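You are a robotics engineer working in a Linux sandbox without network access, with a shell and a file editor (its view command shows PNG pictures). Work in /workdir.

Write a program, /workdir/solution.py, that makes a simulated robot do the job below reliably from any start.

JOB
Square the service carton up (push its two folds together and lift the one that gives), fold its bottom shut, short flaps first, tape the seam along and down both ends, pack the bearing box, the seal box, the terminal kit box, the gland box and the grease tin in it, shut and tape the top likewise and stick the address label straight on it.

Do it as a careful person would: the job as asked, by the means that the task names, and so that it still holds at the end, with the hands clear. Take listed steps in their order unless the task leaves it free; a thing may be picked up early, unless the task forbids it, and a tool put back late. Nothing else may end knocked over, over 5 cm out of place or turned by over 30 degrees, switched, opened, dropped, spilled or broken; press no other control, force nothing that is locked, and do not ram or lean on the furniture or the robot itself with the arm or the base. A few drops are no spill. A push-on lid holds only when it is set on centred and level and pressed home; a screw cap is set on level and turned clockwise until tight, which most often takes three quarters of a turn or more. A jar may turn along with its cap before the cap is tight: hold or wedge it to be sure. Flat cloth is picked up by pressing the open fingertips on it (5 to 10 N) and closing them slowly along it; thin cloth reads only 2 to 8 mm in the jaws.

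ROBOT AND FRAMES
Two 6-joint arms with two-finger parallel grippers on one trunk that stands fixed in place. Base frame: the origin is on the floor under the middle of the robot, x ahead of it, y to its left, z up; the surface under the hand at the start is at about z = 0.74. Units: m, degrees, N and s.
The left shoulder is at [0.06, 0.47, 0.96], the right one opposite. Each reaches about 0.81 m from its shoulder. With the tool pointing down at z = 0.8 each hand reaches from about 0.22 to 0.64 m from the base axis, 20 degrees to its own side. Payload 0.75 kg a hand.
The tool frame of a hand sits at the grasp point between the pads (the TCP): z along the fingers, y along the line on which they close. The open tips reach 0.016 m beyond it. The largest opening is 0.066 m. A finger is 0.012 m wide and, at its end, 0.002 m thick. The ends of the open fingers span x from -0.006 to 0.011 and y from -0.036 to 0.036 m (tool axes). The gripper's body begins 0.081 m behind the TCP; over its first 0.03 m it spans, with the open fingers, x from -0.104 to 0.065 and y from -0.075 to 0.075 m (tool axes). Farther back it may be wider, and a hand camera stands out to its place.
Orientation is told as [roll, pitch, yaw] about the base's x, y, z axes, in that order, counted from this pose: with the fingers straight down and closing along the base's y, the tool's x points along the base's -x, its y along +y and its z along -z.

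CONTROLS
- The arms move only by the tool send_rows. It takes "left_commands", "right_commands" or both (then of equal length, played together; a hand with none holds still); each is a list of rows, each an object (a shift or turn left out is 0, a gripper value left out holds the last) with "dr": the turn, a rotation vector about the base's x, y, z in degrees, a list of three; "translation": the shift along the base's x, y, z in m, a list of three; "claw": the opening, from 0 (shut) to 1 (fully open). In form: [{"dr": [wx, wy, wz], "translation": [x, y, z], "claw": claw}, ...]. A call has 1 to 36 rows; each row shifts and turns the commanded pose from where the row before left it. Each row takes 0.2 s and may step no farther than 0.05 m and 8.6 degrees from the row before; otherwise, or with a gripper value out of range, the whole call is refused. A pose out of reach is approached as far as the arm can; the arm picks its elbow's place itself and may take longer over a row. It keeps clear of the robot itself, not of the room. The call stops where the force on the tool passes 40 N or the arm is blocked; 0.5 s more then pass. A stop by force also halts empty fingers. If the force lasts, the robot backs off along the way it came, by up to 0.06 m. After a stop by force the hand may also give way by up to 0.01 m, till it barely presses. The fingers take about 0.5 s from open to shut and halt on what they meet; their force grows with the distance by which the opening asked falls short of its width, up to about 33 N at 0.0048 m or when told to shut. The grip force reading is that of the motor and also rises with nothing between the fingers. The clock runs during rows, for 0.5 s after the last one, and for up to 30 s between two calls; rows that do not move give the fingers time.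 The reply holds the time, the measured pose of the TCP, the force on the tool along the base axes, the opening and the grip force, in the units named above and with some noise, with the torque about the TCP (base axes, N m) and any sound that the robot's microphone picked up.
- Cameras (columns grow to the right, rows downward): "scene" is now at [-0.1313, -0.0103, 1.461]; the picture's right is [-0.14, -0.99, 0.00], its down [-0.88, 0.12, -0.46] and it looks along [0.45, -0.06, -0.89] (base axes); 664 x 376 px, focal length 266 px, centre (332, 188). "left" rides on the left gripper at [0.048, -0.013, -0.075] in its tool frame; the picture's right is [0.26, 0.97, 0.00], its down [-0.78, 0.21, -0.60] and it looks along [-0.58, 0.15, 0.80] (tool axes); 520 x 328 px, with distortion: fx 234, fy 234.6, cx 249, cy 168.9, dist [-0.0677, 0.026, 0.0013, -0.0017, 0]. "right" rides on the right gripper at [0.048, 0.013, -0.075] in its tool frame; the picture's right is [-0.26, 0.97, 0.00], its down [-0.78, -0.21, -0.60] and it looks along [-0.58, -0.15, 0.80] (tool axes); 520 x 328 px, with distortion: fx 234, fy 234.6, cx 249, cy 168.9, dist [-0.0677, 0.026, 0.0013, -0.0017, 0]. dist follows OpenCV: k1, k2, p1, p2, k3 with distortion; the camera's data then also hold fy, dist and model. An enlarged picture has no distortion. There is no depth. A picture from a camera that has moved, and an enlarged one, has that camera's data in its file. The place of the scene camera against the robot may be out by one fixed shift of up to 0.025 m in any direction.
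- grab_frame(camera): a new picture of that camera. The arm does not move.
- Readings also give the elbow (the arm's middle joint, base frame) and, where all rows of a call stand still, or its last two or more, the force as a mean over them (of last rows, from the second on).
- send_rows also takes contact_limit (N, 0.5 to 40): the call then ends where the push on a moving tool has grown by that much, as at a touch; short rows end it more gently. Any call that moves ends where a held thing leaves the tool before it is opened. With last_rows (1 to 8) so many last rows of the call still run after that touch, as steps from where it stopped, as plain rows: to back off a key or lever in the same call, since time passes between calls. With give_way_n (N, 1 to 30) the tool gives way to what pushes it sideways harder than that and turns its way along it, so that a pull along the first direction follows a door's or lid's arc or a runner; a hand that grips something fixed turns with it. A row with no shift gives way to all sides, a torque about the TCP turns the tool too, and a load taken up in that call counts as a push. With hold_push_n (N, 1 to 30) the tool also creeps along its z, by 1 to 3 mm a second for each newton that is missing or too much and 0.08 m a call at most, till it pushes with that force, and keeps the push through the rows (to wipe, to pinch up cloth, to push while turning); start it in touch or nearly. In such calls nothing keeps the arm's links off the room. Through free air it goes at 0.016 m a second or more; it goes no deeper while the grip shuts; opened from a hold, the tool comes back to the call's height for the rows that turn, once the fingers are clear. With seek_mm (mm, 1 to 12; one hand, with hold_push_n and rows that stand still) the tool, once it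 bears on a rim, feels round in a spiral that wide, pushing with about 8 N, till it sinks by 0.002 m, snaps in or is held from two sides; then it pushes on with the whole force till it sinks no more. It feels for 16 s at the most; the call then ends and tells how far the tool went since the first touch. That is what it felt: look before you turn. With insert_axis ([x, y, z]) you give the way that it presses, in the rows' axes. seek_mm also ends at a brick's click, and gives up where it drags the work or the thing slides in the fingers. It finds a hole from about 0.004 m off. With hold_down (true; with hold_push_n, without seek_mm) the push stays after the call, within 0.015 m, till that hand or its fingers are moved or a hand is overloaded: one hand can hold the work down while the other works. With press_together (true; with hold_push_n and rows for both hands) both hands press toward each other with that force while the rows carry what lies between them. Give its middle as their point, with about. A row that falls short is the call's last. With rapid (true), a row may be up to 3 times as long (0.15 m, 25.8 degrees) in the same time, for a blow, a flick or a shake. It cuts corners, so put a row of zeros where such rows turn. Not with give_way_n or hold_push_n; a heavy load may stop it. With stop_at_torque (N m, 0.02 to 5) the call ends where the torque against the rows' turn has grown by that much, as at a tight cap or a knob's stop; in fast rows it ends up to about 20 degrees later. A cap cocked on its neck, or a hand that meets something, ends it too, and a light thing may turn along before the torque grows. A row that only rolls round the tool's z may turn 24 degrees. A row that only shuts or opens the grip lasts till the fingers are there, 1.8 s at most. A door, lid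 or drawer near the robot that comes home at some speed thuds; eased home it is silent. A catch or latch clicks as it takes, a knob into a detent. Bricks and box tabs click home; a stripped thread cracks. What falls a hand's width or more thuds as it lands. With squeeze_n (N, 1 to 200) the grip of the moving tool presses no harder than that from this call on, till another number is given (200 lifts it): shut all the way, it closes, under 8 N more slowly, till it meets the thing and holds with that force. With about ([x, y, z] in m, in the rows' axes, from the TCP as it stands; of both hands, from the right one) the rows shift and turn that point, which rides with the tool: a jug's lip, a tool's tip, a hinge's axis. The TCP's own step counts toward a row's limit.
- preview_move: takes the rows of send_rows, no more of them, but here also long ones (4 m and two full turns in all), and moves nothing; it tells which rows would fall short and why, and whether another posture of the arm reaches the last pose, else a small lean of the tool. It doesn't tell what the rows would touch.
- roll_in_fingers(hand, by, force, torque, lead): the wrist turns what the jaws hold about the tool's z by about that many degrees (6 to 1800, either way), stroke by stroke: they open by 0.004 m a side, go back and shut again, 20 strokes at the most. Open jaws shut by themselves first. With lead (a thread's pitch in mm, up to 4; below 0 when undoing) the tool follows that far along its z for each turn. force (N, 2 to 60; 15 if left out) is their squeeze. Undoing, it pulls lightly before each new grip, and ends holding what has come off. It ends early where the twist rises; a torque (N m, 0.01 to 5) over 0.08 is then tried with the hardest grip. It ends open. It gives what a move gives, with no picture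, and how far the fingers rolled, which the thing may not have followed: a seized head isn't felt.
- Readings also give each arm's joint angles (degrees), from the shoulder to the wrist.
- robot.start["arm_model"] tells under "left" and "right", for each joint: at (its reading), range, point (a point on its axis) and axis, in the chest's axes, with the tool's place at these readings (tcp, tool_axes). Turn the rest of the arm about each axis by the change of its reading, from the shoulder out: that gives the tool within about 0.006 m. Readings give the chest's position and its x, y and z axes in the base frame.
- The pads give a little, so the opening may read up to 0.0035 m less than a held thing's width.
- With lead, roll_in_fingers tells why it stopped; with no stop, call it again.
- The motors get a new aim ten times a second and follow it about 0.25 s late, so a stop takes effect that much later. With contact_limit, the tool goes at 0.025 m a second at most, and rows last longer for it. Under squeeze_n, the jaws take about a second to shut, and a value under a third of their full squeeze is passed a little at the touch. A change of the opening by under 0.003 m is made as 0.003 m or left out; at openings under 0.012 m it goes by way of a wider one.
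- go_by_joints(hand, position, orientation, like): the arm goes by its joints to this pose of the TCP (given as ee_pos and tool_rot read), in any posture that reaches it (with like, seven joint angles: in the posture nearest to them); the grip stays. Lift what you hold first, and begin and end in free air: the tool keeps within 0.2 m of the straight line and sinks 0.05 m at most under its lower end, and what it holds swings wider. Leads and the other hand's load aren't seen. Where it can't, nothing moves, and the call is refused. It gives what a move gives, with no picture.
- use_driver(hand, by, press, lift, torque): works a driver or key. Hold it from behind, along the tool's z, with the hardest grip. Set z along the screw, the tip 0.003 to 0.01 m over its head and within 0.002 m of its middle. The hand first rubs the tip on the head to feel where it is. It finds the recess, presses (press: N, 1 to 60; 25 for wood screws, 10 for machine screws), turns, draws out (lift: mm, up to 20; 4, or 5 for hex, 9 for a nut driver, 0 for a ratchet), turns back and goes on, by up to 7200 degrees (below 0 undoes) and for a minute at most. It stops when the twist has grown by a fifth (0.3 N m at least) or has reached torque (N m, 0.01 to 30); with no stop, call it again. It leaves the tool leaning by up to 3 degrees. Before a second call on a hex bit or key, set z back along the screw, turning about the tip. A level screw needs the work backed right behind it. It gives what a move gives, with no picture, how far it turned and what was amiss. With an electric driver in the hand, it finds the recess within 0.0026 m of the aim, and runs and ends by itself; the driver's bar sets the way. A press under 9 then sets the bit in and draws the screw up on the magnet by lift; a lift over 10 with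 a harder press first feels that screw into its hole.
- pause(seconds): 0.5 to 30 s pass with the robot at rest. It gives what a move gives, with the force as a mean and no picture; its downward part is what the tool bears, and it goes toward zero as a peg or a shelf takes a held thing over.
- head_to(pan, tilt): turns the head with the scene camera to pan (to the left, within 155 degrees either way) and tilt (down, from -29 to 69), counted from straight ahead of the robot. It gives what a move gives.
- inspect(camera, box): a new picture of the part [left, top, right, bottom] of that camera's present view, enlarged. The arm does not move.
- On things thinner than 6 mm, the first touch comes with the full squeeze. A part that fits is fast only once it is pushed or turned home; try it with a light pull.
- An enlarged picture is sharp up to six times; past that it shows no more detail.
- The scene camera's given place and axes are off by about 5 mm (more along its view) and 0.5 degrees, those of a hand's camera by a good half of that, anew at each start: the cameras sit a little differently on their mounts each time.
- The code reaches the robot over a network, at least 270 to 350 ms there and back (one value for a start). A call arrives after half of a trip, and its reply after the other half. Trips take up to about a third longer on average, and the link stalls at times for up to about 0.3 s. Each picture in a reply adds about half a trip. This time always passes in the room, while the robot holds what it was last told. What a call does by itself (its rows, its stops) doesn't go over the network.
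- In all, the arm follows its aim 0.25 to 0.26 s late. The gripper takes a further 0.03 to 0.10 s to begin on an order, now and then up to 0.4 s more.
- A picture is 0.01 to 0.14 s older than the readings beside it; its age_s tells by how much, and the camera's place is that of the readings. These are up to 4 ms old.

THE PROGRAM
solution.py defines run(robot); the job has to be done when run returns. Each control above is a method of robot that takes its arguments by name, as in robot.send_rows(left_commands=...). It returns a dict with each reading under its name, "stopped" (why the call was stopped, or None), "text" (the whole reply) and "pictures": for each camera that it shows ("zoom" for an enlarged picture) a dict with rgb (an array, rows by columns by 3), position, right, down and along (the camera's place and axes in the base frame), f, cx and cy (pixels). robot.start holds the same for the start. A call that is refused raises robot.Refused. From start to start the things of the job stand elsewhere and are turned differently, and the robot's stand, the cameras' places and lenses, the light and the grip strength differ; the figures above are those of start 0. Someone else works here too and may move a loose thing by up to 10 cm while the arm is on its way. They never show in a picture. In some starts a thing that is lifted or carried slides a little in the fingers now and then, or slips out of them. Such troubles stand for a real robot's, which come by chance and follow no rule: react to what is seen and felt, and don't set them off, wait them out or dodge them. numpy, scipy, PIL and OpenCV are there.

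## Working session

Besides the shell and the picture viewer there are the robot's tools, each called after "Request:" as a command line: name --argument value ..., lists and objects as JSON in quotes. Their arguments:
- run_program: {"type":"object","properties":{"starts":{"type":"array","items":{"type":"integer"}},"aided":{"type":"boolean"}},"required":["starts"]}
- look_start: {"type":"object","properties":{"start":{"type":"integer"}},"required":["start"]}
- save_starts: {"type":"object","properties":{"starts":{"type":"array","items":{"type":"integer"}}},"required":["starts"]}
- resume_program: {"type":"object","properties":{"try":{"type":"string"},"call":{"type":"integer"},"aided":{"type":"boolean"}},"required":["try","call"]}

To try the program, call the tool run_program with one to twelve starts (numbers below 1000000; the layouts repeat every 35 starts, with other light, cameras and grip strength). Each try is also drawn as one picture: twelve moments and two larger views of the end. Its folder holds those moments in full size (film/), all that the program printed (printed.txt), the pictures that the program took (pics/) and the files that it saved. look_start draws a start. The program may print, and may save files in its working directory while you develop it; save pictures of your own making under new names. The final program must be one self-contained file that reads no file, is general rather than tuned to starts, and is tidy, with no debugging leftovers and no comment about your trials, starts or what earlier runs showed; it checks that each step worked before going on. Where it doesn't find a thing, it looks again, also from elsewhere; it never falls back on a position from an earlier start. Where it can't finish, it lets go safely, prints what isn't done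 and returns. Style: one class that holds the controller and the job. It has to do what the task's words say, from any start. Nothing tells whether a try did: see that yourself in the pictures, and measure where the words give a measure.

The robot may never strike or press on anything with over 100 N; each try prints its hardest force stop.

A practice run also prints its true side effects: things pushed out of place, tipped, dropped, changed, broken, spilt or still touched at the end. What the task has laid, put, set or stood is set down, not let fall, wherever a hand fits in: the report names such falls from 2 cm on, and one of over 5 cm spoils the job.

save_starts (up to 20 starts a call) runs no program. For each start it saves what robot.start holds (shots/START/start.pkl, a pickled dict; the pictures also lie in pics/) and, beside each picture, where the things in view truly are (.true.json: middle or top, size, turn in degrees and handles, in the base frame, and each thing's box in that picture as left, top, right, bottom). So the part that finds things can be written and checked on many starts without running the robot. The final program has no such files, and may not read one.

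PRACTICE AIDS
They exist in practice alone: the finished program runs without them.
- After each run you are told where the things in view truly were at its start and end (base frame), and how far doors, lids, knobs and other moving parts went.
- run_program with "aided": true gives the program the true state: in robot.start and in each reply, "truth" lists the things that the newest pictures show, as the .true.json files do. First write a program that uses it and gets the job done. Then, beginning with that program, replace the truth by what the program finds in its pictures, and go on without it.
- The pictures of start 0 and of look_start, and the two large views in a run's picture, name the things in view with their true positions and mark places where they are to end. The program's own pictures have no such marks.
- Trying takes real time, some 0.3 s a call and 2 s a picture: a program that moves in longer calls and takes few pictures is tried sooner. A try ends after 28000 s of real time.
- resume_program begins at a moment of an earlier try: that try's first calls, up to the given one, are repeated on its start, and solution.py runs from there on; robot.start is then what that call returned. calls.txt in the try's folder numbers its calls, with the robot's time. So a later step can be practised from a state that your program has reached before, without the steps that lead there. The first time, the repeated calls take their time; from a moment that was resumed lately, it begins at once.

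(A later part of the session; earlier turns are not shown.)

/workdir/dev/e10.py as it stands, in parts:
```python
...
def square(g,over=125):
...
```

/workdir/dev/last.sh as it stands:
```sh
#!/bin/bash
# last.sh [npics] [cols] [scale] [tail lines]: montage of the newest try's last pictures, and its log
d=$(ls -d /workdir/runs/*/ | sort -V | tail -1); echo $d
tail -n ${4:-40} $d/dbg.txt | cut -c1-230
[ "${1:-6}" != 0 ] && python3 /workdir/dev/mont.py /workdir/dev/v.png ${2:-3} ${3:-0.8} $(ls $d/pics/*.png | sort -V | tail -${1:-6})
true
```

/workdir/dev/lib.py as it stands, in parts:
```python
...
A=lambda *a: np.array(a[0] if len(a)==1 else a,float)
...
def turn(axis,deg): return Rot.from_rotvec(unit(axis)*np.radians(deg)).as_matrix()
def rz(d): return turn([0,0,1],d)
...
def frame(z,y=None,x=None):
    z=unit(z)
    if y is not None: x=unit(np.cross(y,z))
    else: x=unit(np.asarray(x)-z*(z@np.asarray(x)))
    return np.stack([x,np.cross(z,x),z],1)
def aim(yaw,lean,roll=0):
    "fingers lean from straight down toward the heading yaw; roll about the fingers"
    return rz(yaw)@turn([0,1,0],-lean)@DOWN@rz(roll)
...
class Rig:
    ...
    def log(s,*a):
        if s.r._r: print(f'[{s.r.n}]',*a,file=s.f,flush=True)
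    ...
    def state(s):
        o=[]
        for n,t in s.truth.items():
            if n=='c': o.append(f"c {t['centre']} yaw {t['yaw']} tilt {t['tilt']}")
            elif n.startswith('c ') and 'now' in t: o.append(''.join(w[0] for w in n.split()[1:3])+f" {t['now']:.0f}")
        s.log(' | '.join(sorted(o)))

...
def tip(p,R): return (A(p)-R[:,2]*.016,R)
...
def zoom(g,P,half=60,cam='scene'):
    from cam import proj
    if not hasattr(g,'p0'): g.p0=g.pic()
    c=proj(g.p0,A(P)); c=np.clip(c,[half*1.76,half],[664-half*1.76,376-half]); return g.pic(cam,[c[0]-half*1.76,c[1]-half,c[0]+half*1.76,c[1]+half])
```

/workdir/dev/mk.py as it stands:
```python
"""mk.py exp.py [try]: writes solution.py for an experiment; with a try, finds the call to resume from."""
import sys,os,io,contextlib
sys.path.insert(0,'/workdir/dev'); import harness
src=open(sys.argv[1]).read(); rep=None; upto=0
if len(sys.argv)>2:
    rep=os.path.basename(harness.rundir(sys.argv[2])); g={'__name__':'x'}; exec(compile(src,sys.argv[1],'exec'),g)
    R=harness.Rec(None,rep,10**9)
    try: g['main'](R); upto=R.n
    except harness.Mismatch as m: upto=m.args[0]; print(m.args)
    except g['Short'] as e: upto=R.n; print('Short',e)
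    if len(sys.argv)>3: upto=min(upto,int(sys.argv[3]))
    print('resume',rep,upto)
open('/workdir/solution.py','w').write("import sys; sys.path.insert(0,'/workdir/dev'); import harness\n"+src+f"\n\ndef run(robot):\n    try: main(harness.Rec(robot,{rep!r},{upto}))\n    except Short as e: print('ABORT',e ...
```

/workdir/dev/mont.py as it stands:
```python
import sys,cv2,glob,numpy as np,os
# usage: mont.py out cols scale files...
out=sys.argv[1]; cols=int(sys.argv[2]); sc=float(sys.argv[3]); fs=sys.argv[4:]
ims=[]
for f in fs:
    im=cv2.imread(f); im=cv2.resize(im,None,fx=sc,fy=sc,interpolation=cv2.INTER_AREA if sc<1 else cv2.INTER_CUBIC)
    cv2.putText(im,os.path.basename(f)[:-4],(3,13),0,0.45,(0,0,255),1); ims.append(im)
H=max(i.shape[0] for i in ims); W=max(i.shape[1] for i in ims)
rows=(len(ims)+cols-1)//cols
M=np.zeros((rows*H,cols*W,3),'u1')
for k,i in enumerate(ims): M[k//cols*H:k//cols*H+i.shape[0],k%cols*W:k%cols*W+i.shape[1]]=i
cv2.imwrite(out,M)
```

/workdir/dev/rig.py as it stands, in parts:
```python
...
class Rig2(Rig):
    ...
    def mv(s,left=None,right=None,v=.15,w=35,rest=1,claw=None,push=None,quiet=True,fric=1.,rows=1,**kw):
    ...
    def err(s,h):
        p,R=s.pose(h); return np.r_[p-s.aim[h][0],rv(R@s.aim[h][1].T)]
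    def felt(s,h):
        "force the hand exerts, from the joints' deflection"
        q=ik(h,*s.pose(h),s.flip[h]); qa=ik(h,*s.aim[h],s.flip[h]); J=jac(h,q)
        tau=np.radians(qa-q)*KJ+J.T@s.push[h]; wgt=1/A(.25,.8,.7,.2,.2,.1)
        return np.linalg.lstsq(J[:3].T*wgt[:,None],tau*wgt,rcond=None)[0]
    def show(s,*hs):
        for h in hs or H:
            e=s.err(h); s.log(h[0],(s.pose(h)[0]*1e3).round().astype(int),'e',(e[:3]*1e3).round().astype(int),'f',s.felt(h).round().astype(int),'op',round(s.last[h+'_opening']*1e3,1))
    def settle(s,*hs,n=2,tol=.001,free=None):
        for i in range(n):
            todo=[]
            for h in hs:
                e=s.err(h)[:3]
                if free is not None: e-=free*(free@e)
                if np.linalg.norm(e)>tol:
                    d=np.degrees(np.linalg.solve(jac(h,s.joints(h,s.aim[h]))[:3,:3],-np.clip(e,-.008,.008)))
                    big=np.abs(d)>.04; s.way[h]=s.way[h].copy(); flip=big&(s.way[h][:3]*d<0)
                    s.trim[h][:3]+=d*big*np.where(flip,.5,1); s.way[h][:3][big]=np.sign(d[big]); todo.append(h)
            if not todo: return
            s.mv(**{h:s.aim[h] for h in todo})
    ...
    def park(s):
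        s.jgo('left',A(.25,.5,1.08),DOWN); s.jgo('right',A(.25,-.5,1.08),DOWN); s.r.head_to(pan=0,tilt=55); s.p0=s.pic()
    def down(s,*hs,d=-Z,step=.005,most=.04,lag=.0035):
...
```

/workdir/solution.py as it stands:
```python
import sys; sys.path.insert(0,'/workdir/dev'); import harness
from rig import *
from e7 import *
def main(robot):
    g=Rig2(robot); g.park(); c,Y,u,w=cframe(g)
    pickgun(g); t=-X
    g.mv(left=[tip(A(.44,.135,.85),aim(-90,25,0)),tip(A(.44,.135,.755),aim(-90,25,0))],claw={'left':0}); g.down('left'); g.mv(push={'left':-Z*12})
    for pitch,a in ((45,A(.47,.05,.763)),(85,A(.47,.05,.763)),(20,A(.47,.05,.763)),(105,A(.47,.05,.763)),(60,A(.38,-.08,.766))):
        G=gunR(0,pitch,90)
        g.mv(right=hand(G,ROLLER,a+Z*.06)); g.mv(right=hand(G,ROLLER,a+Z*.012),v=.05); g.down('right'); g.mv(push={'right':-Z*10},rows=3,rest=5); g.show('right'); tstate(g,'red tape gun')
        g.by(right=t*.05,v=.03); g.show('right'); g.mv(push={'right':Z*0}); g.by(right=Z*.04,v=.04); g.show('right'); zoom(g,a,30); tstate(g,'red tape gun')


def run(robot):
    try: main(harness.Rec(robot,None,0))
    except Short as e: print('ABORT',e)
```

View /workdir/dev/v.png

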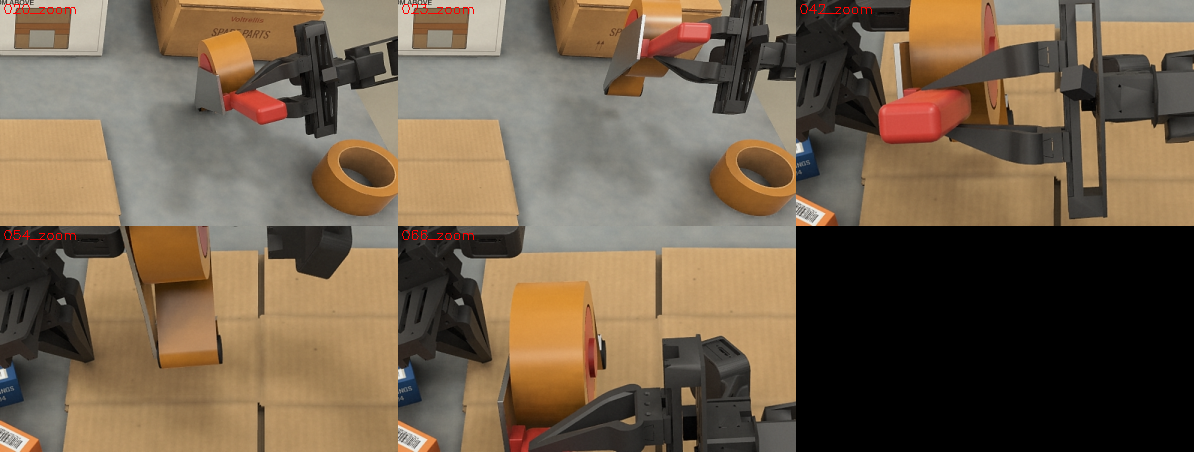

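```bash
cd /workdir
cat > dev/e12.py <<'E'
from rig import *
from e10 import square
SG={'left':-1,'right':1}
def look(g,P,half=70,hs=H): g.show(*hs); zoom(g,P,half); g.state()
def cs(d): return np.cos(np.radians(d)),np.sin(np.radians(d))
def flaphand(h,c,M,th,beta,lean=62,depth=.027,up=.04):
    u,w,z=M.T; s=SG[h]; ct,st=cs(th); e=u*ct+z*st; m=u*st-z*ct; cb,sb=cs(beta); f=-w*cb+s*m*sb; cl,sl=cs(lean)
    return tip(c+s*.122*u-.047*w+f*(.086-depth)+e*up,frame(-f*sl-e*cl,x=-e))
def standup(g,xt=.40,yt=-.05,beta=30):
    t=g.truth['c']; M=rz(t['yaw']); u,w,_=M.T; th=g.truth['c right wall']['now']
    c=A(t['centre'])+Z*.087+u*.085*cs(th)[0]
    G={h:flaphand(h,c,M,th,0) for h in H}; back=lambda P,d,z=0:(P[0]-P[1][:,2]*d+Z*z,P[1])
    g.mv(left=(g.aim['left'][0]+Z*.12,None))
    g.mv(**{h:[(A(.3,-SG[h]*.25,1.03),aim(SG[h]*20,35,0)),back(G[h],.07,.0)] for h in H},claw=.8); g.settle(*H)
    g.mv(**G,v=.06); g.settle(*H); look(g,c)
    g.mv(**G,claw=0,rest=4); look(g,c)
    g.mv(**{h:[flaphand(h,c,M,th+(90-th)*k,beta*k) for k in (.5,1)] for h in H},w=25); look(g,c)
    T=A(xt,yt,0)-c*A(1,1,0)
    def pose(h,f,up):
        cf,sf=cs(f); return flaphand(h,c+Z*(.089*cf+.137*sf-.089+up)+T*min(1,f/35),rz((-90-t['yaw'])*f/90)@turn(-u,f)@M,90,beta)
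    for h in H: g.wt[h]=.6
    g.mv(**{h:pose(h,0,.04) for h in H},v=.08); look(g,c)
    g.mv(**{h:[pose(h,f,.03) for f in (15,30,45)] for h in H},w=30); look(g,c)
    g.mv(**{h:[pose(h,f,u_) for f,u_ in ((60,.03),(75,.025),(90,.02))] for h in H},w=30); look(g,c)
    for h in H: g.wt[h]=0
    g.mv(**{h:pose(h,90,-.003) for h in H},v=.04); look(g,c)
def main(robot):
    g=Rig2(robot); g.park(); g.state(); square(g); standup(g)
E
python3 dev/mk.py dev/e12.py 033
```

```text
(56, 'end of log')
resume 033_start21 56
```

Request:
resume_program --try "033_start21" --call 56 --aided true

```text
start 21: the program ran to its end; ended at 107 s after 10 calls; force stops 0; side effects: sp carton left bottom is still touched; sp carton right bottom is still touched; picture: runs/037_start21/film.png
truly, at the start (base frame, m): service carton middle [0.44, 0.035, 0.742], turned -90.0 degrees; bearing box middle [0.418, 0.226, 0.757], turned -71.0 degrees; service carton inside top [0.395, 0.035, 0.828], turned -90.0 degrees; seal box middle [0.474, 0.336, 0.752], turned 170.0 degrees; terminal kit box middle [0.316, 0.41, 0.758], turned 76.0 degrees; gland box middle [0.322, 0.205, 0.756], turned 61.0 degrees; grease tin middle [0.32, -0.32, 0.758], turned -90.0 degrees; address label middle [0.59, 0.28, 0.815], turned -90.0 degrees; service carton front bottom flap middle [0.346, 0.035, 0.742], turned to 0.0 degrees (shut 90.0, open 0.0); service carton left bottom flap middle [0.35, 0.07, 0.749], turned to 0.0 degrees (shut 90.0, open 0.0); service carton back bottom flap middle [0.346, -0.135, 0.752], turned to 0.0 degrees (shut 90.0, open 0.0); service carton left wall middle [0.44, 0.07, 0.749], turned to 2.0 degrees (shut 90.0, open 0.0); service carton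 back wall middle [0.44, -0.135, 0.752], turned to 178.0 degrees (shut 90.0, open 0.0); label feeder middle [0.616, 0.28, 0.777], turned -90.0 degrees; service carton left top flap middle [0.53, 0.07, 0.749], turned to 0.0 degrees (shut 90.0, open 0.0); service carton front top flap middle [0.534, 0.035, 0.742], turned to 0.0 degrees (shut 90.0, open 0.0)
truly, at the end (base frame, m): service carton middle [0.433, -0.076, 0.743], turned -90.0 degrees; bearing box middle [0.415, 0.231, 0.757], turned -72.0 degrees; service carton inside top [0.389, -0.075, 0.83], turned -90.0 degrees; seal box middle [0.474, 0.336, 0.752], turned 170.0 degrees; terminal kit box middle [0.316, 0.41, 0.758], turned 76.0 degrees; gland box middle [0.322, 0.207, 0.756], turned 63.0 degrees; grease tin middle [0.32, -0.32, 0.758], turned -90.0 degrees; address label middle [0.59, 0.28, 0.815], turned -90.0 degrees; service carton left bottom flap middle [0.344, 0.03, 0.829], turned to 3.2 degrees (shut 90.0, open 0.0); service carton right bottom flap middle [0.343, -0.214, 0.828], turned to -4.7 degrees (shut 90.0, open 0.0); service carton left wall middle [0.434, 0.032, 0.829], turned to 80.5 degrees (shut 90.0, open 0.0); service carton back bottom flap middle [0.34, -0.103, 0.915], turned to -0.2 degrees (shut 90.0, open 0.0); service carton right wall middle [0.433, -0.211, 0.828], turned to 80.5 degrees (shut 90.0, open 0.0); service carton front bottom flap middle [0.339, -0.075, 0.743], turned to 0.1 degrees (shut 90.0, open 0.0); service carton back wall middle [0.434, -0.103, 0.914], turned to 99.5 degrees (shut 90.0, open 0.0); service carton left top flap middle [0.524, 0.032, 0.828], turned to 0.0 degrees (shut 90.0, open 0.0)
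truly, parts that move: service carton front bottom flap turns from 90 (shut) to 0 (open) degrees: 0 at the start, 0 to 0.1 on the way, 0.1 at the end; service carton left bottom flap turns from 90 (shut) to 0 (open) degrees: 0 at the start, 0 to 3.2 on the way, 3.2 at the end; service carton back bottom flap turns from 90 (shut) to 0 (open) degrees: 0 at the start, -0.2 to 0 on the way, -0.2 at the end; service carton left wall turns from 90 (shut) to 0 (open) degrees: 2 at the start, 2 to 81.6 on the way, 80.5 at the end; service carton back wall turns from 90 (shut) to 0 (open) degrees: 178 at the start, 98.4 to 178 on the way, 99.5 at the end; service carton left top flap turns from 90 (shut) to 0 (open) degrees: 0 at the start, 0 to 0 on the way, 0 at the end; service carton front top flap turns from 90 (shut) to 0 (open) degrees: 0 at the start, 0 to 0 on the way, 0 at the end; service carton back top flap turns from 90 (shut) to 0 (open) degrees: 0 at the start, 0 to 0 on the way, 0 at the end
ABORT right [ 0.3297 -0.2657  0.8765] [  0. -62.  32.] [  42.6911    2.747   159.9785 -166.6285   45.0948  175.5391]
```

```bash
cd /workdir; dev/last.sh 6 3 0.6 21
```

```text
/workdir/runs/037_start21/
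[28] hover 0.008900000000000019
[31] span -0.0007700257125587973
[32] span -0.002645204357026032
[32] r [ 441 -218  822] e [-1 -1 -3] f [ 0 11  0] op 41.4
[33] bb 0 | bt 0 | bw 161 | c [0.442, 0.049, 0.742] yaw -90.0 tilt 0 | fb 0 | ft 0 | lb 0 | lt 0 | lw 19 | rb -0
[36] r [ 441 -159  906] e [ 0 -4 -1] f [-1  4 -1] op 40.6
[37] bb 0 | bt 0 | bw 126 | c [0.443, 0.047, 0.742] yaw -90.0 tilt 0 | fb 0 | ft 0 | lb 0 | lt 0 | lw 54 | rb -0 | rw 54
[41] r [ 438 -167  938] e [-3  3  1] f [ 0  1 -1] op 40.2
[42] bb 0 | bt 0 | bw 92 | c [0.443, -0.054, 0.742] yaw -92.0 tilt 0 | fb 0 | ft 0 | lb 0 | lt 0 | lw 88 | rb -0 | rw 88
[44] r [ 436 -177  930] e [ -6   0 -10] f [ 1  1 -2] op 65.9
[45] bb 0 | bt 0 | bw 101 | c [0.443, -0.055, 0.742] yaw -92.0 tilt 0 | fb 0 | ft 0 | lb 0 | lt 0 | lw 79 | rb -0 | rt -0 | rw 79
[51] r [438 -55 885] e [-3 -2  0] f [ 1  1 -5] op 65.9
[52] bb 0 | bt 0 | bw 45 | c [0.437, -0.084, 0.742] yaw -89.0 tilt 0 | fb 0 | ft 0 | lb 0 | lt 0 | lw 135 | rb -0 | rt -0 | rw 135
[55] r [ 440 -235 1008] e [-2  2  1] f [ 2  0 -1] op 65.9
[56] bb 0 | bt 0 | bw 98 | c [0.434, -0.091, 0.742] yaw -88.0 tilt 0 | fb 0 | ft 0 | lb 0 | lt 0 | lw 82 | rb -0 | rt -0 | rw 82
[63] l [311   7 877] e [ 0 -1  1] f [ 0  1 -1] op 53.0
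[63] r [ 320 -236  878] e [2 1 1] f [-3 -1  2] op 53.0
[64] bb 0 | bt 0 | bw 100 | c [0.437, -0.09, 0.742] yaw -89.0 tilt 0 | fb 0 | ft 0 | lb 0 | lt 0 | lw 80 | rb -0 | rt -0 | rw 80
[65] l [309   5 877] e [-2 -2  1] f [ 0  1 -1] op 2.6
[65] r [ 320 -236  877] e [1 0 1] f [-3 -2  2] op 2.4
[66] bb -0 | bt 0 | bw 99 | c [0.433, -0.076, 0.743] yaw -90.0 tilt 0 | fb 0 | ft 0 | lb 3 | lt 0 | lw 81 | rb -5 | rt -0 | rw 81
```

View /workdir/dev/v.png

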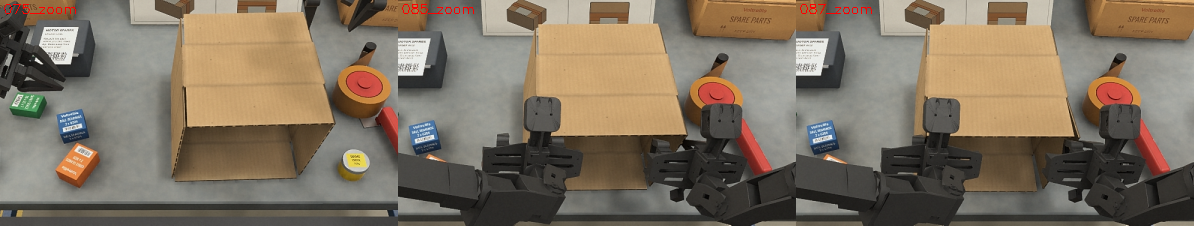

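```bash
cd /workdir; python3 - <<'E'
s=open('dev/e12.py').read()
s=s.replace("    g.mv(**{h:[flaphand(h,c,M,th+(90-th)*k,beta*k) for k in (.5,1)] for h in H},w=25); look(g,c)\n","")
s=s.replace("@turn(-u,f)@M,90,beta)","@turn(-u,f)@M,90,beta*np.clip((f-30)/45,0,1))")
open('dev/e12.py','w').write(s)
E
python3 dev/mk.py dev/e12.py 037
```

```text
(66, 'end of log')
resume 037_start21 66
```

Request:
resume_program --try "037_start21" --call 66 --aided true

```text
start 21: the program ran to its end; ended at 120 s after 8 calls; force stops 0; side effects: sp carton left bottom is still touched; sp carton right bottom is still touched; picture: runs/038_start21/film.png
truly, at the start (base frame, m): service carton middle [0.44, 0.035, 0.742], turned -90.0 degrees; bearing box middle [0.418, 0.226, 0.757], turned -71.0 degrees; service carton inside top [0.395, 0.035, 0.828], turned -90.0 degrees; seal box middle [0.474, 0.336, 0.752], turned 170.0 degrees; terminal kit box middle [0.316, 0.41, 0.758], turned 76.0 degrees; gland box middle [0.322, 0.205, 0.756], turned 61.0 degrees; grease tin middle [0.32, -0.32, 0.758], turned -90.0 degrees; address label middle [0.59, 0.28, 0.815], turned -90.0 degrees; service carton front bottom flap middle [0.346, 0.035, 0.742], turned to 0.0 degrees (shut 90.0, open 0.0); service carton left bottom flap middle [0.35, 0.07, 0.749], turned to 0.0 degrees (shut 90.0, open 0.0); service carton back bottom flap middle [0.346, -0.135, 0.752], turned to 0.0 degrees (shut 90.0, open 0.0); service carton left wall middle [0.44, 0.07, 0.749], turned to 2.0 degrees (shut 90.0, open 0.0); service carton back wall middle [0.44, -0.135, 0.752], turned to 178.0 degrees (shut 90.0, open 0.0); label feeder middle [0.616, 0.28, 0.777], turned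 -90.0 degrees; service carton left top flap middle [0.53, 0.07, 0.749], turned to 0.0 degrees (shut 90.0, open 0.0); service carton front top flap middle [0.534, 0.035, 0.742], turned to 0.0 degrees (shut 90.0, open 0.0)
truly, at the end (base frame, m): service carton middle [0.308, -0.037, 0.884], turned -91.0 degrees; bearing box middle [0.415, 0.231, 0.757], turned -72.0 degrees; service carton inside top [0.395, -0.041, 0.927], turned -91.0 degrees; seal box middle [0.474, 0.336, 0.752], turned 170.0 degrees; terminal kit box middle [0.316, 0.41, 0.758], turned 76.0 degrees; gland box middle [0.322, 0.207, 0.756], turned 63.0 degrees; grease tin middle [0.32, -0.32, 0.758], turned -90.0 degrees; address label middle [0.59, 0.28, 0.815], turned -90.0 degrees; service carton left bottom flap middle [0.399, 0.105, 0.972], turned to -33.9 degrees (shut 90.0, open 0.0); service carton right bottom flap middle [0.393, -0.183, 0.961], turned to -28.7 degrees (shut 90.0, open 0.0); service carton left wall middle [0.397, 0.085, 0.888], turned to 91.4 degrees (shut 90.0, open 0.0); service carton right wall middle [0.392, -0.159, 0.877], turned to 91.4 degrees (shut 90.0, open 0.0); service carton back bottom flap middle [0.484, -0.041, 0.975], turned to -1.3 degrees (shut 90.0, open 0.0); service carton back wall middle [0.481, -0.037, 0.881], turned to 88.6 degrees (shut 90.0, open 0.0); service carton left top flap middle [0.396, 0.089, 0.799], turned to 0.0 degrees (shut 90.0, open 0.0); service carton front bottom flap middle [0.309, -0.042, 0.978], turned to 0.1 degrees (shut 90.0, open 0.0)
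truly, parts that move: service carton front bottom flap turns from 90 (shut) to 0 (open) degrees: 0 at the start, 0 to 0.1 on the way, 0.1 at the end; service carton left bottom flap turns from 90 (shut) to 0 (open) degrees: 0 at the start, -35.2 to 3.3 on the way, -33.9 at the end; service carton back bottom flap turns from 90 (shut) to 0 (open) degrees: 0 at the start, -1.8 to 0 on the way, -1.3 at the end; service carton left wall turns from 90 (shut) to 0 (open) degrees: 2 at the start, 2 to 91.4 on the way, 91.4 at the end; service carton back wall turns from 90 (shut) to 0 (open) degrees: 178 at the start, 88.6 to 178 on the way, 88.6 at the end; service carton left top flap turns from 90 (shut) to 0 (open) degrees: 0 at the start, 0 to 0 on the way, 0 at the end; service carton front top flap turns from 90 (shut) to 0 (open) degrees: 0 at the start, 0 to 0 on the way, 0 at the end; service carton back top flap turns from 90 (shut) to 0 (open) degrees: 0 at the start, 0 to 0 on the way, 0 at the end
```

```bash
cd /workdir; dev/last.sh 4 2 0.7 13
```

```text
/workdir/runs/038_start21/
[66] bb -0 | bt 0 | bw 99 | c [0.433, -0.076, 0.743] yaw -90.0 tilt 0 | fb 0 | ft 0 | lb 3 | lt 0 | lw 81 | rb -5 | rt -0 | rw 81
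[67] l [306  10 916] e [-4 -5  0] f [ 2  0 -1] op 2.4
[67] r [ 318 -231  919] e [ 0 -1  2] f [ 2  1 -1] op 2.4
[68] bb -2 | bt 0 | bw 93 | c [0.434, -0.087, 0.783] yaw -90.0 tilt 1 | fb 0 | ft 0 | lb 3 | lt 0 | lw 87 | rb -4 | rt -0 | rw 87
[69] l [ 342   78 1050] e [-5 -5  2] f [ 1  1 -1] op 2.2
[69] r [ 349 -184 1050] e [-3  2  3] f [ 1  0 -2] op 2.6
[70] bb -1 | bt 0 | bw 91 | c [0.327, -0.044, 0.871] yaw -88.0 tilt 47 | fb 0 | ft 0 | lb -11 | lt 0 | lw 89 | rb -9 | rt -0 | rw 89
[71] l [ 440  102 1009] e [-7 -6  1] f [0 3 1] op 2.6
[71] r [ 442 -204 1012] e [-5  5  5] f [ 0 -2 -1] op 2.6
[72] bb -1 | bt 0 | bw 90 | c [0.301, -0.041, 0.908] yaw -90.0 tilt 93 | fb 0 | ft 0 | lb -35 | lt 0 | lw 90 | rb -23 | rt -0 | rw 90
[73] l [447 109 985] e [-1  0  0] f [0 0 0] op 2.4
[73] r [ 445 -202  994] e [-3  7  9] f [-1 -3 -5] op 2.6
[74] bb -1 | bt 0 | bw 89 | c [0.308, -0.037, 0.884] yaw -91.0 tilt 91 | fb 0 | ft 0 | lb -34 | lt 0 | lw 91 | rb -29 | rt -0 | rw 91
```

View /workdir/dev/v.png

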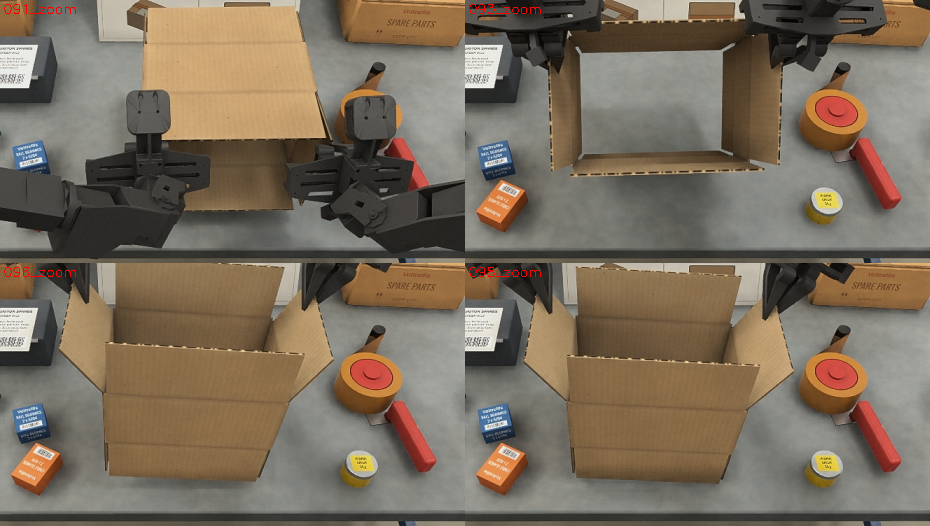

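```bash
cd /workdir
cat > dev/e14.py <<'E'
from rig import *
from e12 import *
def stand(g):
    "centre of the rim (inner), long axis u (to the right), w"
    t=g.truth['c inside']; M=rz(t['yaw']); return A(t['top'][0],t['top'][1],.924),M
def short(g):
    g.down(*H,step=.004,lag=.003); g.mv(left=g.aim['left'],right=g.aim['right'],claw=.5,rest=3)
    g.mv(**{h:(g.aim[h][0]-g.aim[h][1][:,2]*.05,None) for h in H}); look(g,A(.4,-.05,.9),90)
    c,M=stand(g); u,w,_=M.T; Y=g.truth['c inside']['yaw']; g.log(c,Y)
    R={'left':aim(Y,20,0),'right':aim(Y+180,20,0)}
    def P(h,a,r=.055,off=.008):
        s=SG[h]; ca,sa=cs(a); return tip(c+s*.12*u+r*(-s*sa*u+ca*Z)+off*(s*ca*u+sa*Z),R[h])
    g.mv(**{h:[(P(h,-35)[0]+Z*.08,R[h]),P(h,-35,.06)] for h in H},claw=0); g.settle(*H)
    g.mv(**{h:[P(h,a) for a in (-15,0,20,40,60)] for h in H},v=.06); look(g,c,90)
    g.mv(**{h:[P(h,a,off=.005) for a in (75,90)] for h in H},v=.06); look(g,c,90)
    for a in (115,130,140):
        g.mv(**{h:P(h,a,off=.005) for h in H},v=.06); look(g,c,90)
    g.mv(**{h:[P(h,110),P(h,90),(P(h,90)[0]+Z*.12+SG[h]*u*.1,None)] for h in H},v=.1); look(g,c,90)
def main(robot):
    g=Rig2(robot); g.park(); g.state(); square(g); standup(g); short(g)
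E
python3 dev/mk.py dev/e14.py 038
```

```text
(74, 'end of log')
resume 038_start21 74
```

Request:
resume_program --try "038_start21" --call 74 --aided true

```text
start 21: the program ran to its end; ended at 151 s after 20 calls; force stops 0; side effects: none; picture: runs/039_start21/film.png
truly, at the start (base frame, m): service carton middle [0.44, 0.035, 0.742], turned -90.0 degrees; bearing box middle [0.418, 0.226, 0.757], turned -71.0 degrees; service carton inside top [0.395, 0.035, 0.828], turned -90.0 degrees; seal box middle [0.474, 0.336, 0.752], turned 170.0 degrees; terminal kit box middle [0.316, 0.41, 0.758], turned 76.0 degrees; gland box middle [0.322, 0.205, 0.756], turned 61.0 degrees; grease tin middle [0.32, -0.32, 0.758], turned -90.0 degrees; address label middle [0.59, 0.28, 0.815], turned -90.0 degrees; service carton front bottom flap middle [0.346, 0.035, 0.742], turned to 0.0 degrees (shut 90.0, open 0.0); service carton left bottom flap middle [0.35, 0.07, 0.749], turned to 0.0 degrees (shut 90.0, open 0.0); service carton back bottom flap middle [0.346, -0.135, 0.752], turned to 0.0 degrees (shut 90.0, open 0.0); service carton left wall middle [0.44, 0.07, 0.749], turned to 2.0 degrees (shut 90.0, open 0.0); service carton back wall middle [0.44, -0.135, 0.752], turned to 178.0 degrees (shut 90.0, open 0.0); label feeder middle [0.616, 0.28, 0.777], turned -90.0 degrees; service carton left top flap middle [0.53, 0.07, 0.749], turned to 0.0 degrees (shut 90.0, open 0.0); service carton front top flap middle [0.534, 0.035, 0.742], turned to 0.0 degrees (shut 90.0, open 0.0)
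truly, at the end (base frame, m): service carton middle [0.31, -0.051, 0.876], turned -36.0 degrees; bearing box middle [0.415, 0.231, 0.757], turned -72.0 degrees; service carton inside top [0.361, 0.02, 0.921], turned -36.0 degrees; seal box middle [0.474, 0.336, 0.752], turned 170.0 degrees; terminal kit box middle [0.316, 0.41, 0.758], turned 76.0 degrees; gland box middle [0.322, 0.207, 0.756], turned 63.0 degrees; grease tin middle [0.32, -0.32, 0.758], turned -90.0 degrees; address label middle [0.59, 0.28, 0.815], turned -90.0 degrees; service carton left bottom flap middle [0.295, 0.048, 0.966], turned to 1.1 degrees (shut 90.0, open 0.0); service carton right bottom flap middle [0.491, -0.097, 0.966], turned to -2.5 degrees (shut 90.0, open 0.0); service carton back bottom flap middle [0.474, 0.003, 0.97], turned to 0.6 degrees (shut 90.0, open 0.0); service carton front bottom flap middle [0.31, -0.051, 0.97], turned to -1.1 degrees (shut 90.0, open 0.0); service carton right wall middle [0.491, -0.095, 0.876], turned to 53.2 degrees (shut 90.0, open 0.0); service carton left wall middle [0.294, 0.048, 0.876], turned to 53.2 degrees (shut 90.0, open 0.0); service carton back wall middle [0.475, 0.004, 0.876], turned to 126.8 degrees (shut 90.0, open 0.0); service carton right top flap middle [0.491, -0.095, 0.787], turned to -0.0 degrees (shut 90.0, open 0.0)
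truly, parts that move: service carton front bottom flap turns from 90 (shut) to 0 (open) degrees: 0 at the start, -2.2 to 0.1 on the way, -1.1 at the end; service carton left bottom flap turns from 90 (shut) to 0 (open) degrees: 0 at the start, -34.3 to 4.6 on the way, 1.1 at the end; service carton back bottom flap turns from 90 (shut) to 0 (open) degrees: 0 at the start, -1.8 to 0.6 on the way, 0.6 at the end; service carton left wall turns from 90 (shut) to 0 (open) degrees: 2 at the start, 2 to 91.4 on the way, 53.2 at the end; service carton back wall turns from 90 (shut) to 0 (open) degrees: 178 at the start, 88.6 to 178 on the way, 126.8 at the end; service carton left top flap turns from 90 (shut) to 0 (open) degrees: 0 at the start, 0 to 0 on the way, 0 at the end; service carton front top flap turns from 90 (shut) to 0 (open) degrees: 0 at the start, 0 to 0 on the way, 0 at the end; service carton right bottom flap turns from 90 (shut) to 0 (open) degrees: -4.7 at the start, -30.1 to 3.8 on the way, -2.5 at the end
```

```bash
cd /workdir; dev/last.sh 6 3 0.6 24
```

```text
/workdir/runs/039_start21/
[75] touch left [0.4489 0.1106 0.9846] [1.4 2.  4.3] 0
[75] touch right [ 0.4452 -0.2027  0.9928] [-2.3  5.9 12.5] 0
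[78] l [ 473  135 1024] e [2 5 1] f [ 0 -2 -2] op 33.4
[78] r [ 473 -235 1033] e [ 2 -4  2] f [-1  1 -1] op 33.4
[79] bb -1 | bt 0 | bw 94 | c [0.316, -0.044, 0.876] yaw -89.0 tilt 90 | fb 0 | ft 0 | lb -16 | lt 0 | lw 86 | rb -13 | rt -0 | rw 86
[79] [ 0.403 -0.043  0.924] -89.0
[83] l [407  42 974] e [5 4 1] f [-1 -1  0] op 0.0
[83] r [ 408 -130  973] e [ 4 -5  0] f [-1  1  0] op 0.0
[84] bb -2 | bt 0 | bw 142 | c [0.309, -0.01, 0.876] yaw -54.0 tilt 90 | fb -2 | ft 0 | lb 5 | lt 0 | lw 38 | rb 4 | rt -0 | rw 38
[85] l [406  32 945] e [4 5 1] f [-1 -2 -1] op 0.0
[85] r [ 408 -117  945] e [ 3 -4  1] f [ 0  2 -1] op 0.0
[86] bb -1 | bt 0 | bw 150 | c [0.311, -0.009, 0.876] yaw -46.0 tilt 90 | fb -2 | ft 0 | lb 4 | lt 0 | lw 30 | rb 1 | rt -0 | rw 30
[87] l [404  35 921] e [2 5 0] f [ 0 -2 -1] op 0.0
[87] r [ 406 -119  922] e [ 2 -2  1] f [ 1  2 -1] op 0.0
[88] bb -1 | bt 0 | bw 150 | c [0.31, -0.015, 0.876] yaw -43.0 tilt 90 | fb -1 | ft 0 | lb 2 | lt 0 | lw 30 | rb -1 | rt -0 | rw 30
[89] l [404  41 906] e [ 2  4 -1] f [-1 -1  0] op 0.0
[89] r [ 406 -123  908] e [2 0 0] f [0 0 0] op 0.0
[90] bb -1 | bt 0 | bw 146 | c [0.309, -0.023, 0.876] yaw -43.0 tilt 90 | fb -1 | ft 0 | lb 2 | lt 0 | lw 34 | rb -2 | rt -0 | rw 34
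[91] l [403  47 898] e [ 2  4 -3] f [-1  0  1] op 0.0
[91] r [ 406 -130  898] e [ 1 -1 -2] f [-2 -1  2] op 0.0
[92] bb -1 | bt 0 | bw 140 | c [0.308, -0.031, 0.876] yaw -43.0 tilt 90 | fb -1 | ft 0 | lb 2 | lt 0 | lw 40 | rb -2 | rt -0 | rw 40
[93] l [ 401  129 1065] e [ 1  2 -2] f [ 1 -1  1] op 0.0
[93] r [ 407 -213 1064] e [ 1  0 -3] f [-2 -2  2] op 0.0
[94] bb 1 | bt 0 | bw 127 | c [0.31, -0.051, 0.876] yaw -36.0 tilt 90 | fb -1 | ft 0 | lb 1 | lt 0 | lw 53 | rb -2 | rt -0 | rw 53
```

View /workdir/dev/v.png

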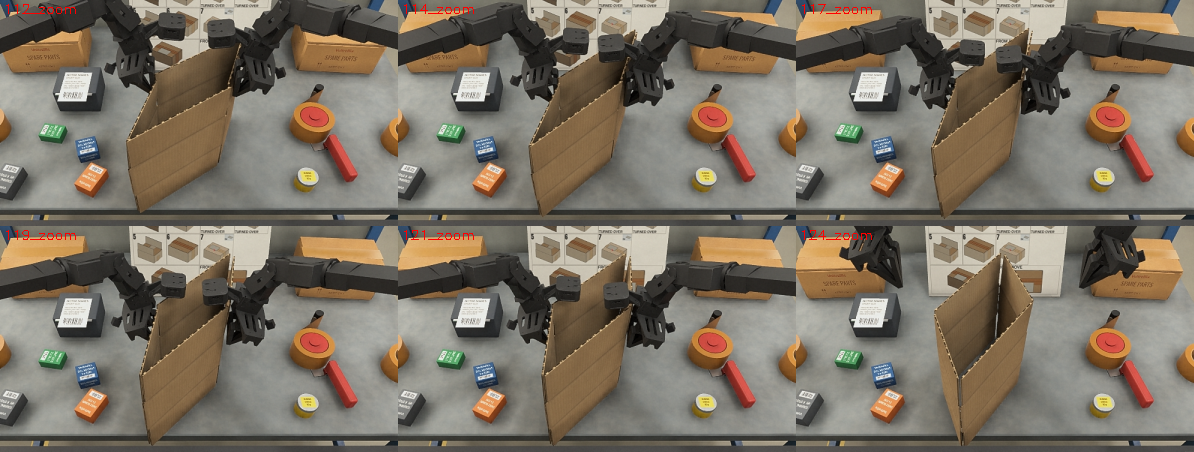

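```bash
cd /workdir; python3 - <<'E'
s=open('dev/e14.py').read()
i=s.index("    g.mv(**{h:[(P(h,-35)"); j=s.index("def main")
s=s[:i]+'''    g.mv(**{h:[(P(h,-45)[0]+Z*.08,R[h]),P(h,-45,.06)] for h in H},claw=1); g.settle(*H); look(g,c,90)
    for a in (-20,0,20,40,65,90):
        g.mv(**{h:P(h,a,.06) for h in H},v=.04); look(g,c,90)
'''+s[j:]
open('dev/e14.py','w').write(s)
s=open('dev/lib.py').read()
s=s.replace("""o.append(f"c {t['centre']} yaw {t['yaw']} tilt {t['tilt']}")""","""o.append(f"c {(A(t['centre'])*1e3).round().astype(int)} {t['yaw']:.0f} {t['tilt']}")""").replace("' | '.join(sorted(o))","' '.join(sorted(x for x in o if not x.startswith('bw')))")
open('dev/lib.py','w').write(s)
s=open('dev/rig.py').read()
i=s.index("    def show("); j=s.index("    def settle(")
s=s[:i]+'''    def show(s,*hs):
        I=lambda v:' '.join(str(int(round(x))) for x in v)
        s.log(*[f"{h[0].upper()} {I(s.pose(h)[0]*1e3)} e {I(s.err(h)[:3]*1e3)} f {I(s.felt(h))} op {s.last[h+'_opening']*1e3:.1f} |" for h in hs or H])
'''+s[j:]
open('dev/rig.py','w').write(s)
E
python3 dev/mk.py dev/e14.py 039
```

```text
(79, 'send_rows', 'send_rows')
resume 039_start21 79
```

Request:
resume_program --try "039_start21" --call 79 --aided true

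```text
start 21: the program ran to its end; ended at 150 s after 16 calls; force stops 0; side effects: sp carton left bottom is still touched; sp carton right bottom is still touched; picture: runs/040_start21/film.png
truly, at the start (base frame, m): service carton middle [0.44, 0.035, 0.742], turned -90.0 degrees; bearing box middle [0.418, 0.226, 0.757], turned -71.0 degrees; service carton inside top [0.395, 0.035, 0.828], turned -90.0 degrees; seal box middle [0.474, 0.336, 0.752], turned 170.0 degrees; terminal kit box middle [0.316, 0.41, 0.758], turned 76.0 degrees; gland box middle [0.322, 0.205, 0.756], turned 61.0 degrees; grease tin middle [0.32, -0.32, 0.758], turned -90.0 degrees; address label middle [0.59, 0.28, 0.815], turned -90.0 degrees; service carton front bottom flap middle [0.346, 0.035, 0.742], turned to 0.0 degrees (shut 90.0, open 0.0); service carton left bottom flap middle [0.35, 0.07, 0.749], turned to 0.0 degrees (shut 90.0, open 0.0); service carton back bottom flap middle [0.346, -0.135, 0.752], turned to 0.0 degrees (shut 90.0, open 0.0); service carton left wall middle [0.44, 0.07, 0.749], turned to 2.0 degrees (shut 90.0, open 0.0); service carton back wall middle [0.44, -0.135, 0.752], turned to 178.0 degrees (shut 90.0, open 0.0); label feeder middle [0.616, 0.28, 0.777], turned -90.0 degrees; service carton left top flap middle [0.53, 0.07, 0.749], turned to 0.0 degrees (shut 90.0, open 0.0); service carton front top flap middle [0.534, 0.035, 0.742], turned to 0.0 degrees (shut 90.0, open 0.0)
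truly, at the end (base frame, m): service carton middle [0.32, -0.035, 0.876], turned -89.0 degrees; bearing box middle [0.415, 0.231, 0.757], turned -72.0 degrees; service carton inside top [0.407, -0.034, 0.921], turned -89.0 degrees; seal box middle [0.474, 0.336, 0.752], turned 170.0 degrees; terminal kit box middle [0.316, 0.41, 0.758], turned 76.0 degrees; gland box middle [0.322, 0.207, 0.756], turned 63.0 degrees; grease tin middle [0.32, -0.32, 0.758], turned -90.0 degrees; address label middle [0.59, 0.28, 0.815], turned -90.0 degrees; service carton right bottom flap middle [0.41, -0.118, 0.933], turned to 76.2 degrees (shut 90.0, open 0.0); service carton left bottom flap middle [0.404, 0.043, 0.936], turned to 72.7 degrees (shut 90.0, open 0.0); service carton right wall middle [0.409, -0.16, 0.876], turned to 87.0 degrees (shut 90.0, open 0.0); service carton left wall middle [0.406, 0.084, 0.876], turned to 87.0 degrees (shut 90.0, open 0.0); service carton back bottom flap middle [0.497, -0.041, 0.97], turned to -3.8 degrees (shut 90.0, open 0.0); service carton front bottom flap middle [0.318, -0.035, 0.97], turned to -2.6 degrees (shut 90.0, open 0.0); service carton back wall middle [0.494, -0.041, 0.876], turned to 93.0 degrees (shut 90.0, open 0.0); service carton right top flap middle [0.408, -0.16, 0.786], turned to -0.0 degrees (shut 90.0, open 0.0)
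truly, parts that move: service carton front bottom flap turns from 90 (shut) to 0 (open) degrees: 0 at the start, -2.6 to 0.1 on the way, -2.6 at the end; service carton left bottom flap turns from 90 (shut) to 0 (open) degrees: 0 at the start, -33.3 to 72.7 on the way, 72.7 at the end; service carton back bottom flap turns from 90 (shut) to 0 (open) degrees: 0 at the start, -3.8 to 0 on the way, -3.8 at the end; service carton left wall turns from 90 (shut) to 0 (open) degrees: 2 at the start, 2 to 91.4 on the way, 87 at the end; service carton back wall turns from 90 (shut) to 0 (open) degrees: 178 at the start, 88.6 to 178 on the way, 93 at the end; service carton left top flap turns from 90 (shut) to 0 (open) degrees: 0 at the start, 0 to 0 on the way, 0 at the end; service carton front top flap turns from 90 (shut) to 0 (open) degrees: 0 at the start, 0 to 0 on the way, 0 at the end; service carton right bottom flap turns from 90 (shut) to 0 (open) degrees: -28.8 at the start, -30.1 to 76.2 on the way, 76.2 at the end
```

```bash
cd /workdir; dev/last.sh 6 3 0.6 14
```

```text
/workdir/runs/040_start21/
[82] L 401 132 975 e 1 2 -1 f -1 0 0 op 65.9 | R 408 -215 976 e 1 1 0 f -1 -1 0 op 65.9 |
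[83] bb -1 bt 0 c [316 -44 876] -89 90 fb 0 ft 0 lb -16 lt 0 lw 86 rb -13 rt -0 rw 86
[84] L 401 113 991 e 1 2 -2 f 0 0 1 op 65.9 | R 407 -198 992 e 1 -2 -1 f -1 0 1 op 65.9 |
[85] bb -1 bt 0 c [317 -43 876] -89 90 fb 0 ft 0 lb -16 lt 0 lw 86 rb -10 rt -0 rw 86
[86] L 403 94 996 e 2 3 -3 f 0 -1 1 op 65.9 | R 408 -180 998 e 3 -4 -2 f -1 1 1 op 65.9 |
[87] bb -1 bt 0 c [318 -40 876] -88 90 fb 0 ft 0 lb -6 lt 0 lw 88 rb -4 rt -0 rw 88
[88] L 406 76 997 e 5 6 -1 f -1 -2 0 op 65.9 | R 411 -162 997 e 6 -6 -2 f -1 2 1 op 65.9 |
[89] bb -1 bt 0 c [320 -39 876] -88 90 fb 0 ft 0 lb 9 lt 0 lw 88 rb 11 rt -0 rw 88
[90] L 411 62 991 e 10 12 1 f -1 -4 -1 op 65.9 | R 414 -147 989 e 9 -11 -1 f -2 4 0 op 65.9 |
[91] bb -1 bt 0 c [320 -38 876] -88 90 fb 0 ft 0 lb 23 lt 0 lw 87 rb 27 rt -0 rw 87
[92] L 411 39 974 e 10 7 3 f -1 -3 -2 op 65.9 | R 413 -126 972 e 9 -9 1 f -2 3 -1 op 65.8 |
[93] bb -1 bt 0 c [319 -35 876] -89 90 fb -1 ft 0 lb 52 lt 0 lw 87 rb 56 rt -0 rw 87
[94] L 412 30 956 e 11 7 9 f -1 -3 -4 op 65.9 | R 414 -117 957 e 10 -8 10 f 0 5 -6 op 65.9 |
[95] bb -4 bt 0 c [320 -35 876] -89 90 fb -3 ft 0 lb 73 lt 0 lw 87 rb 76 rt -0 rw 87
```

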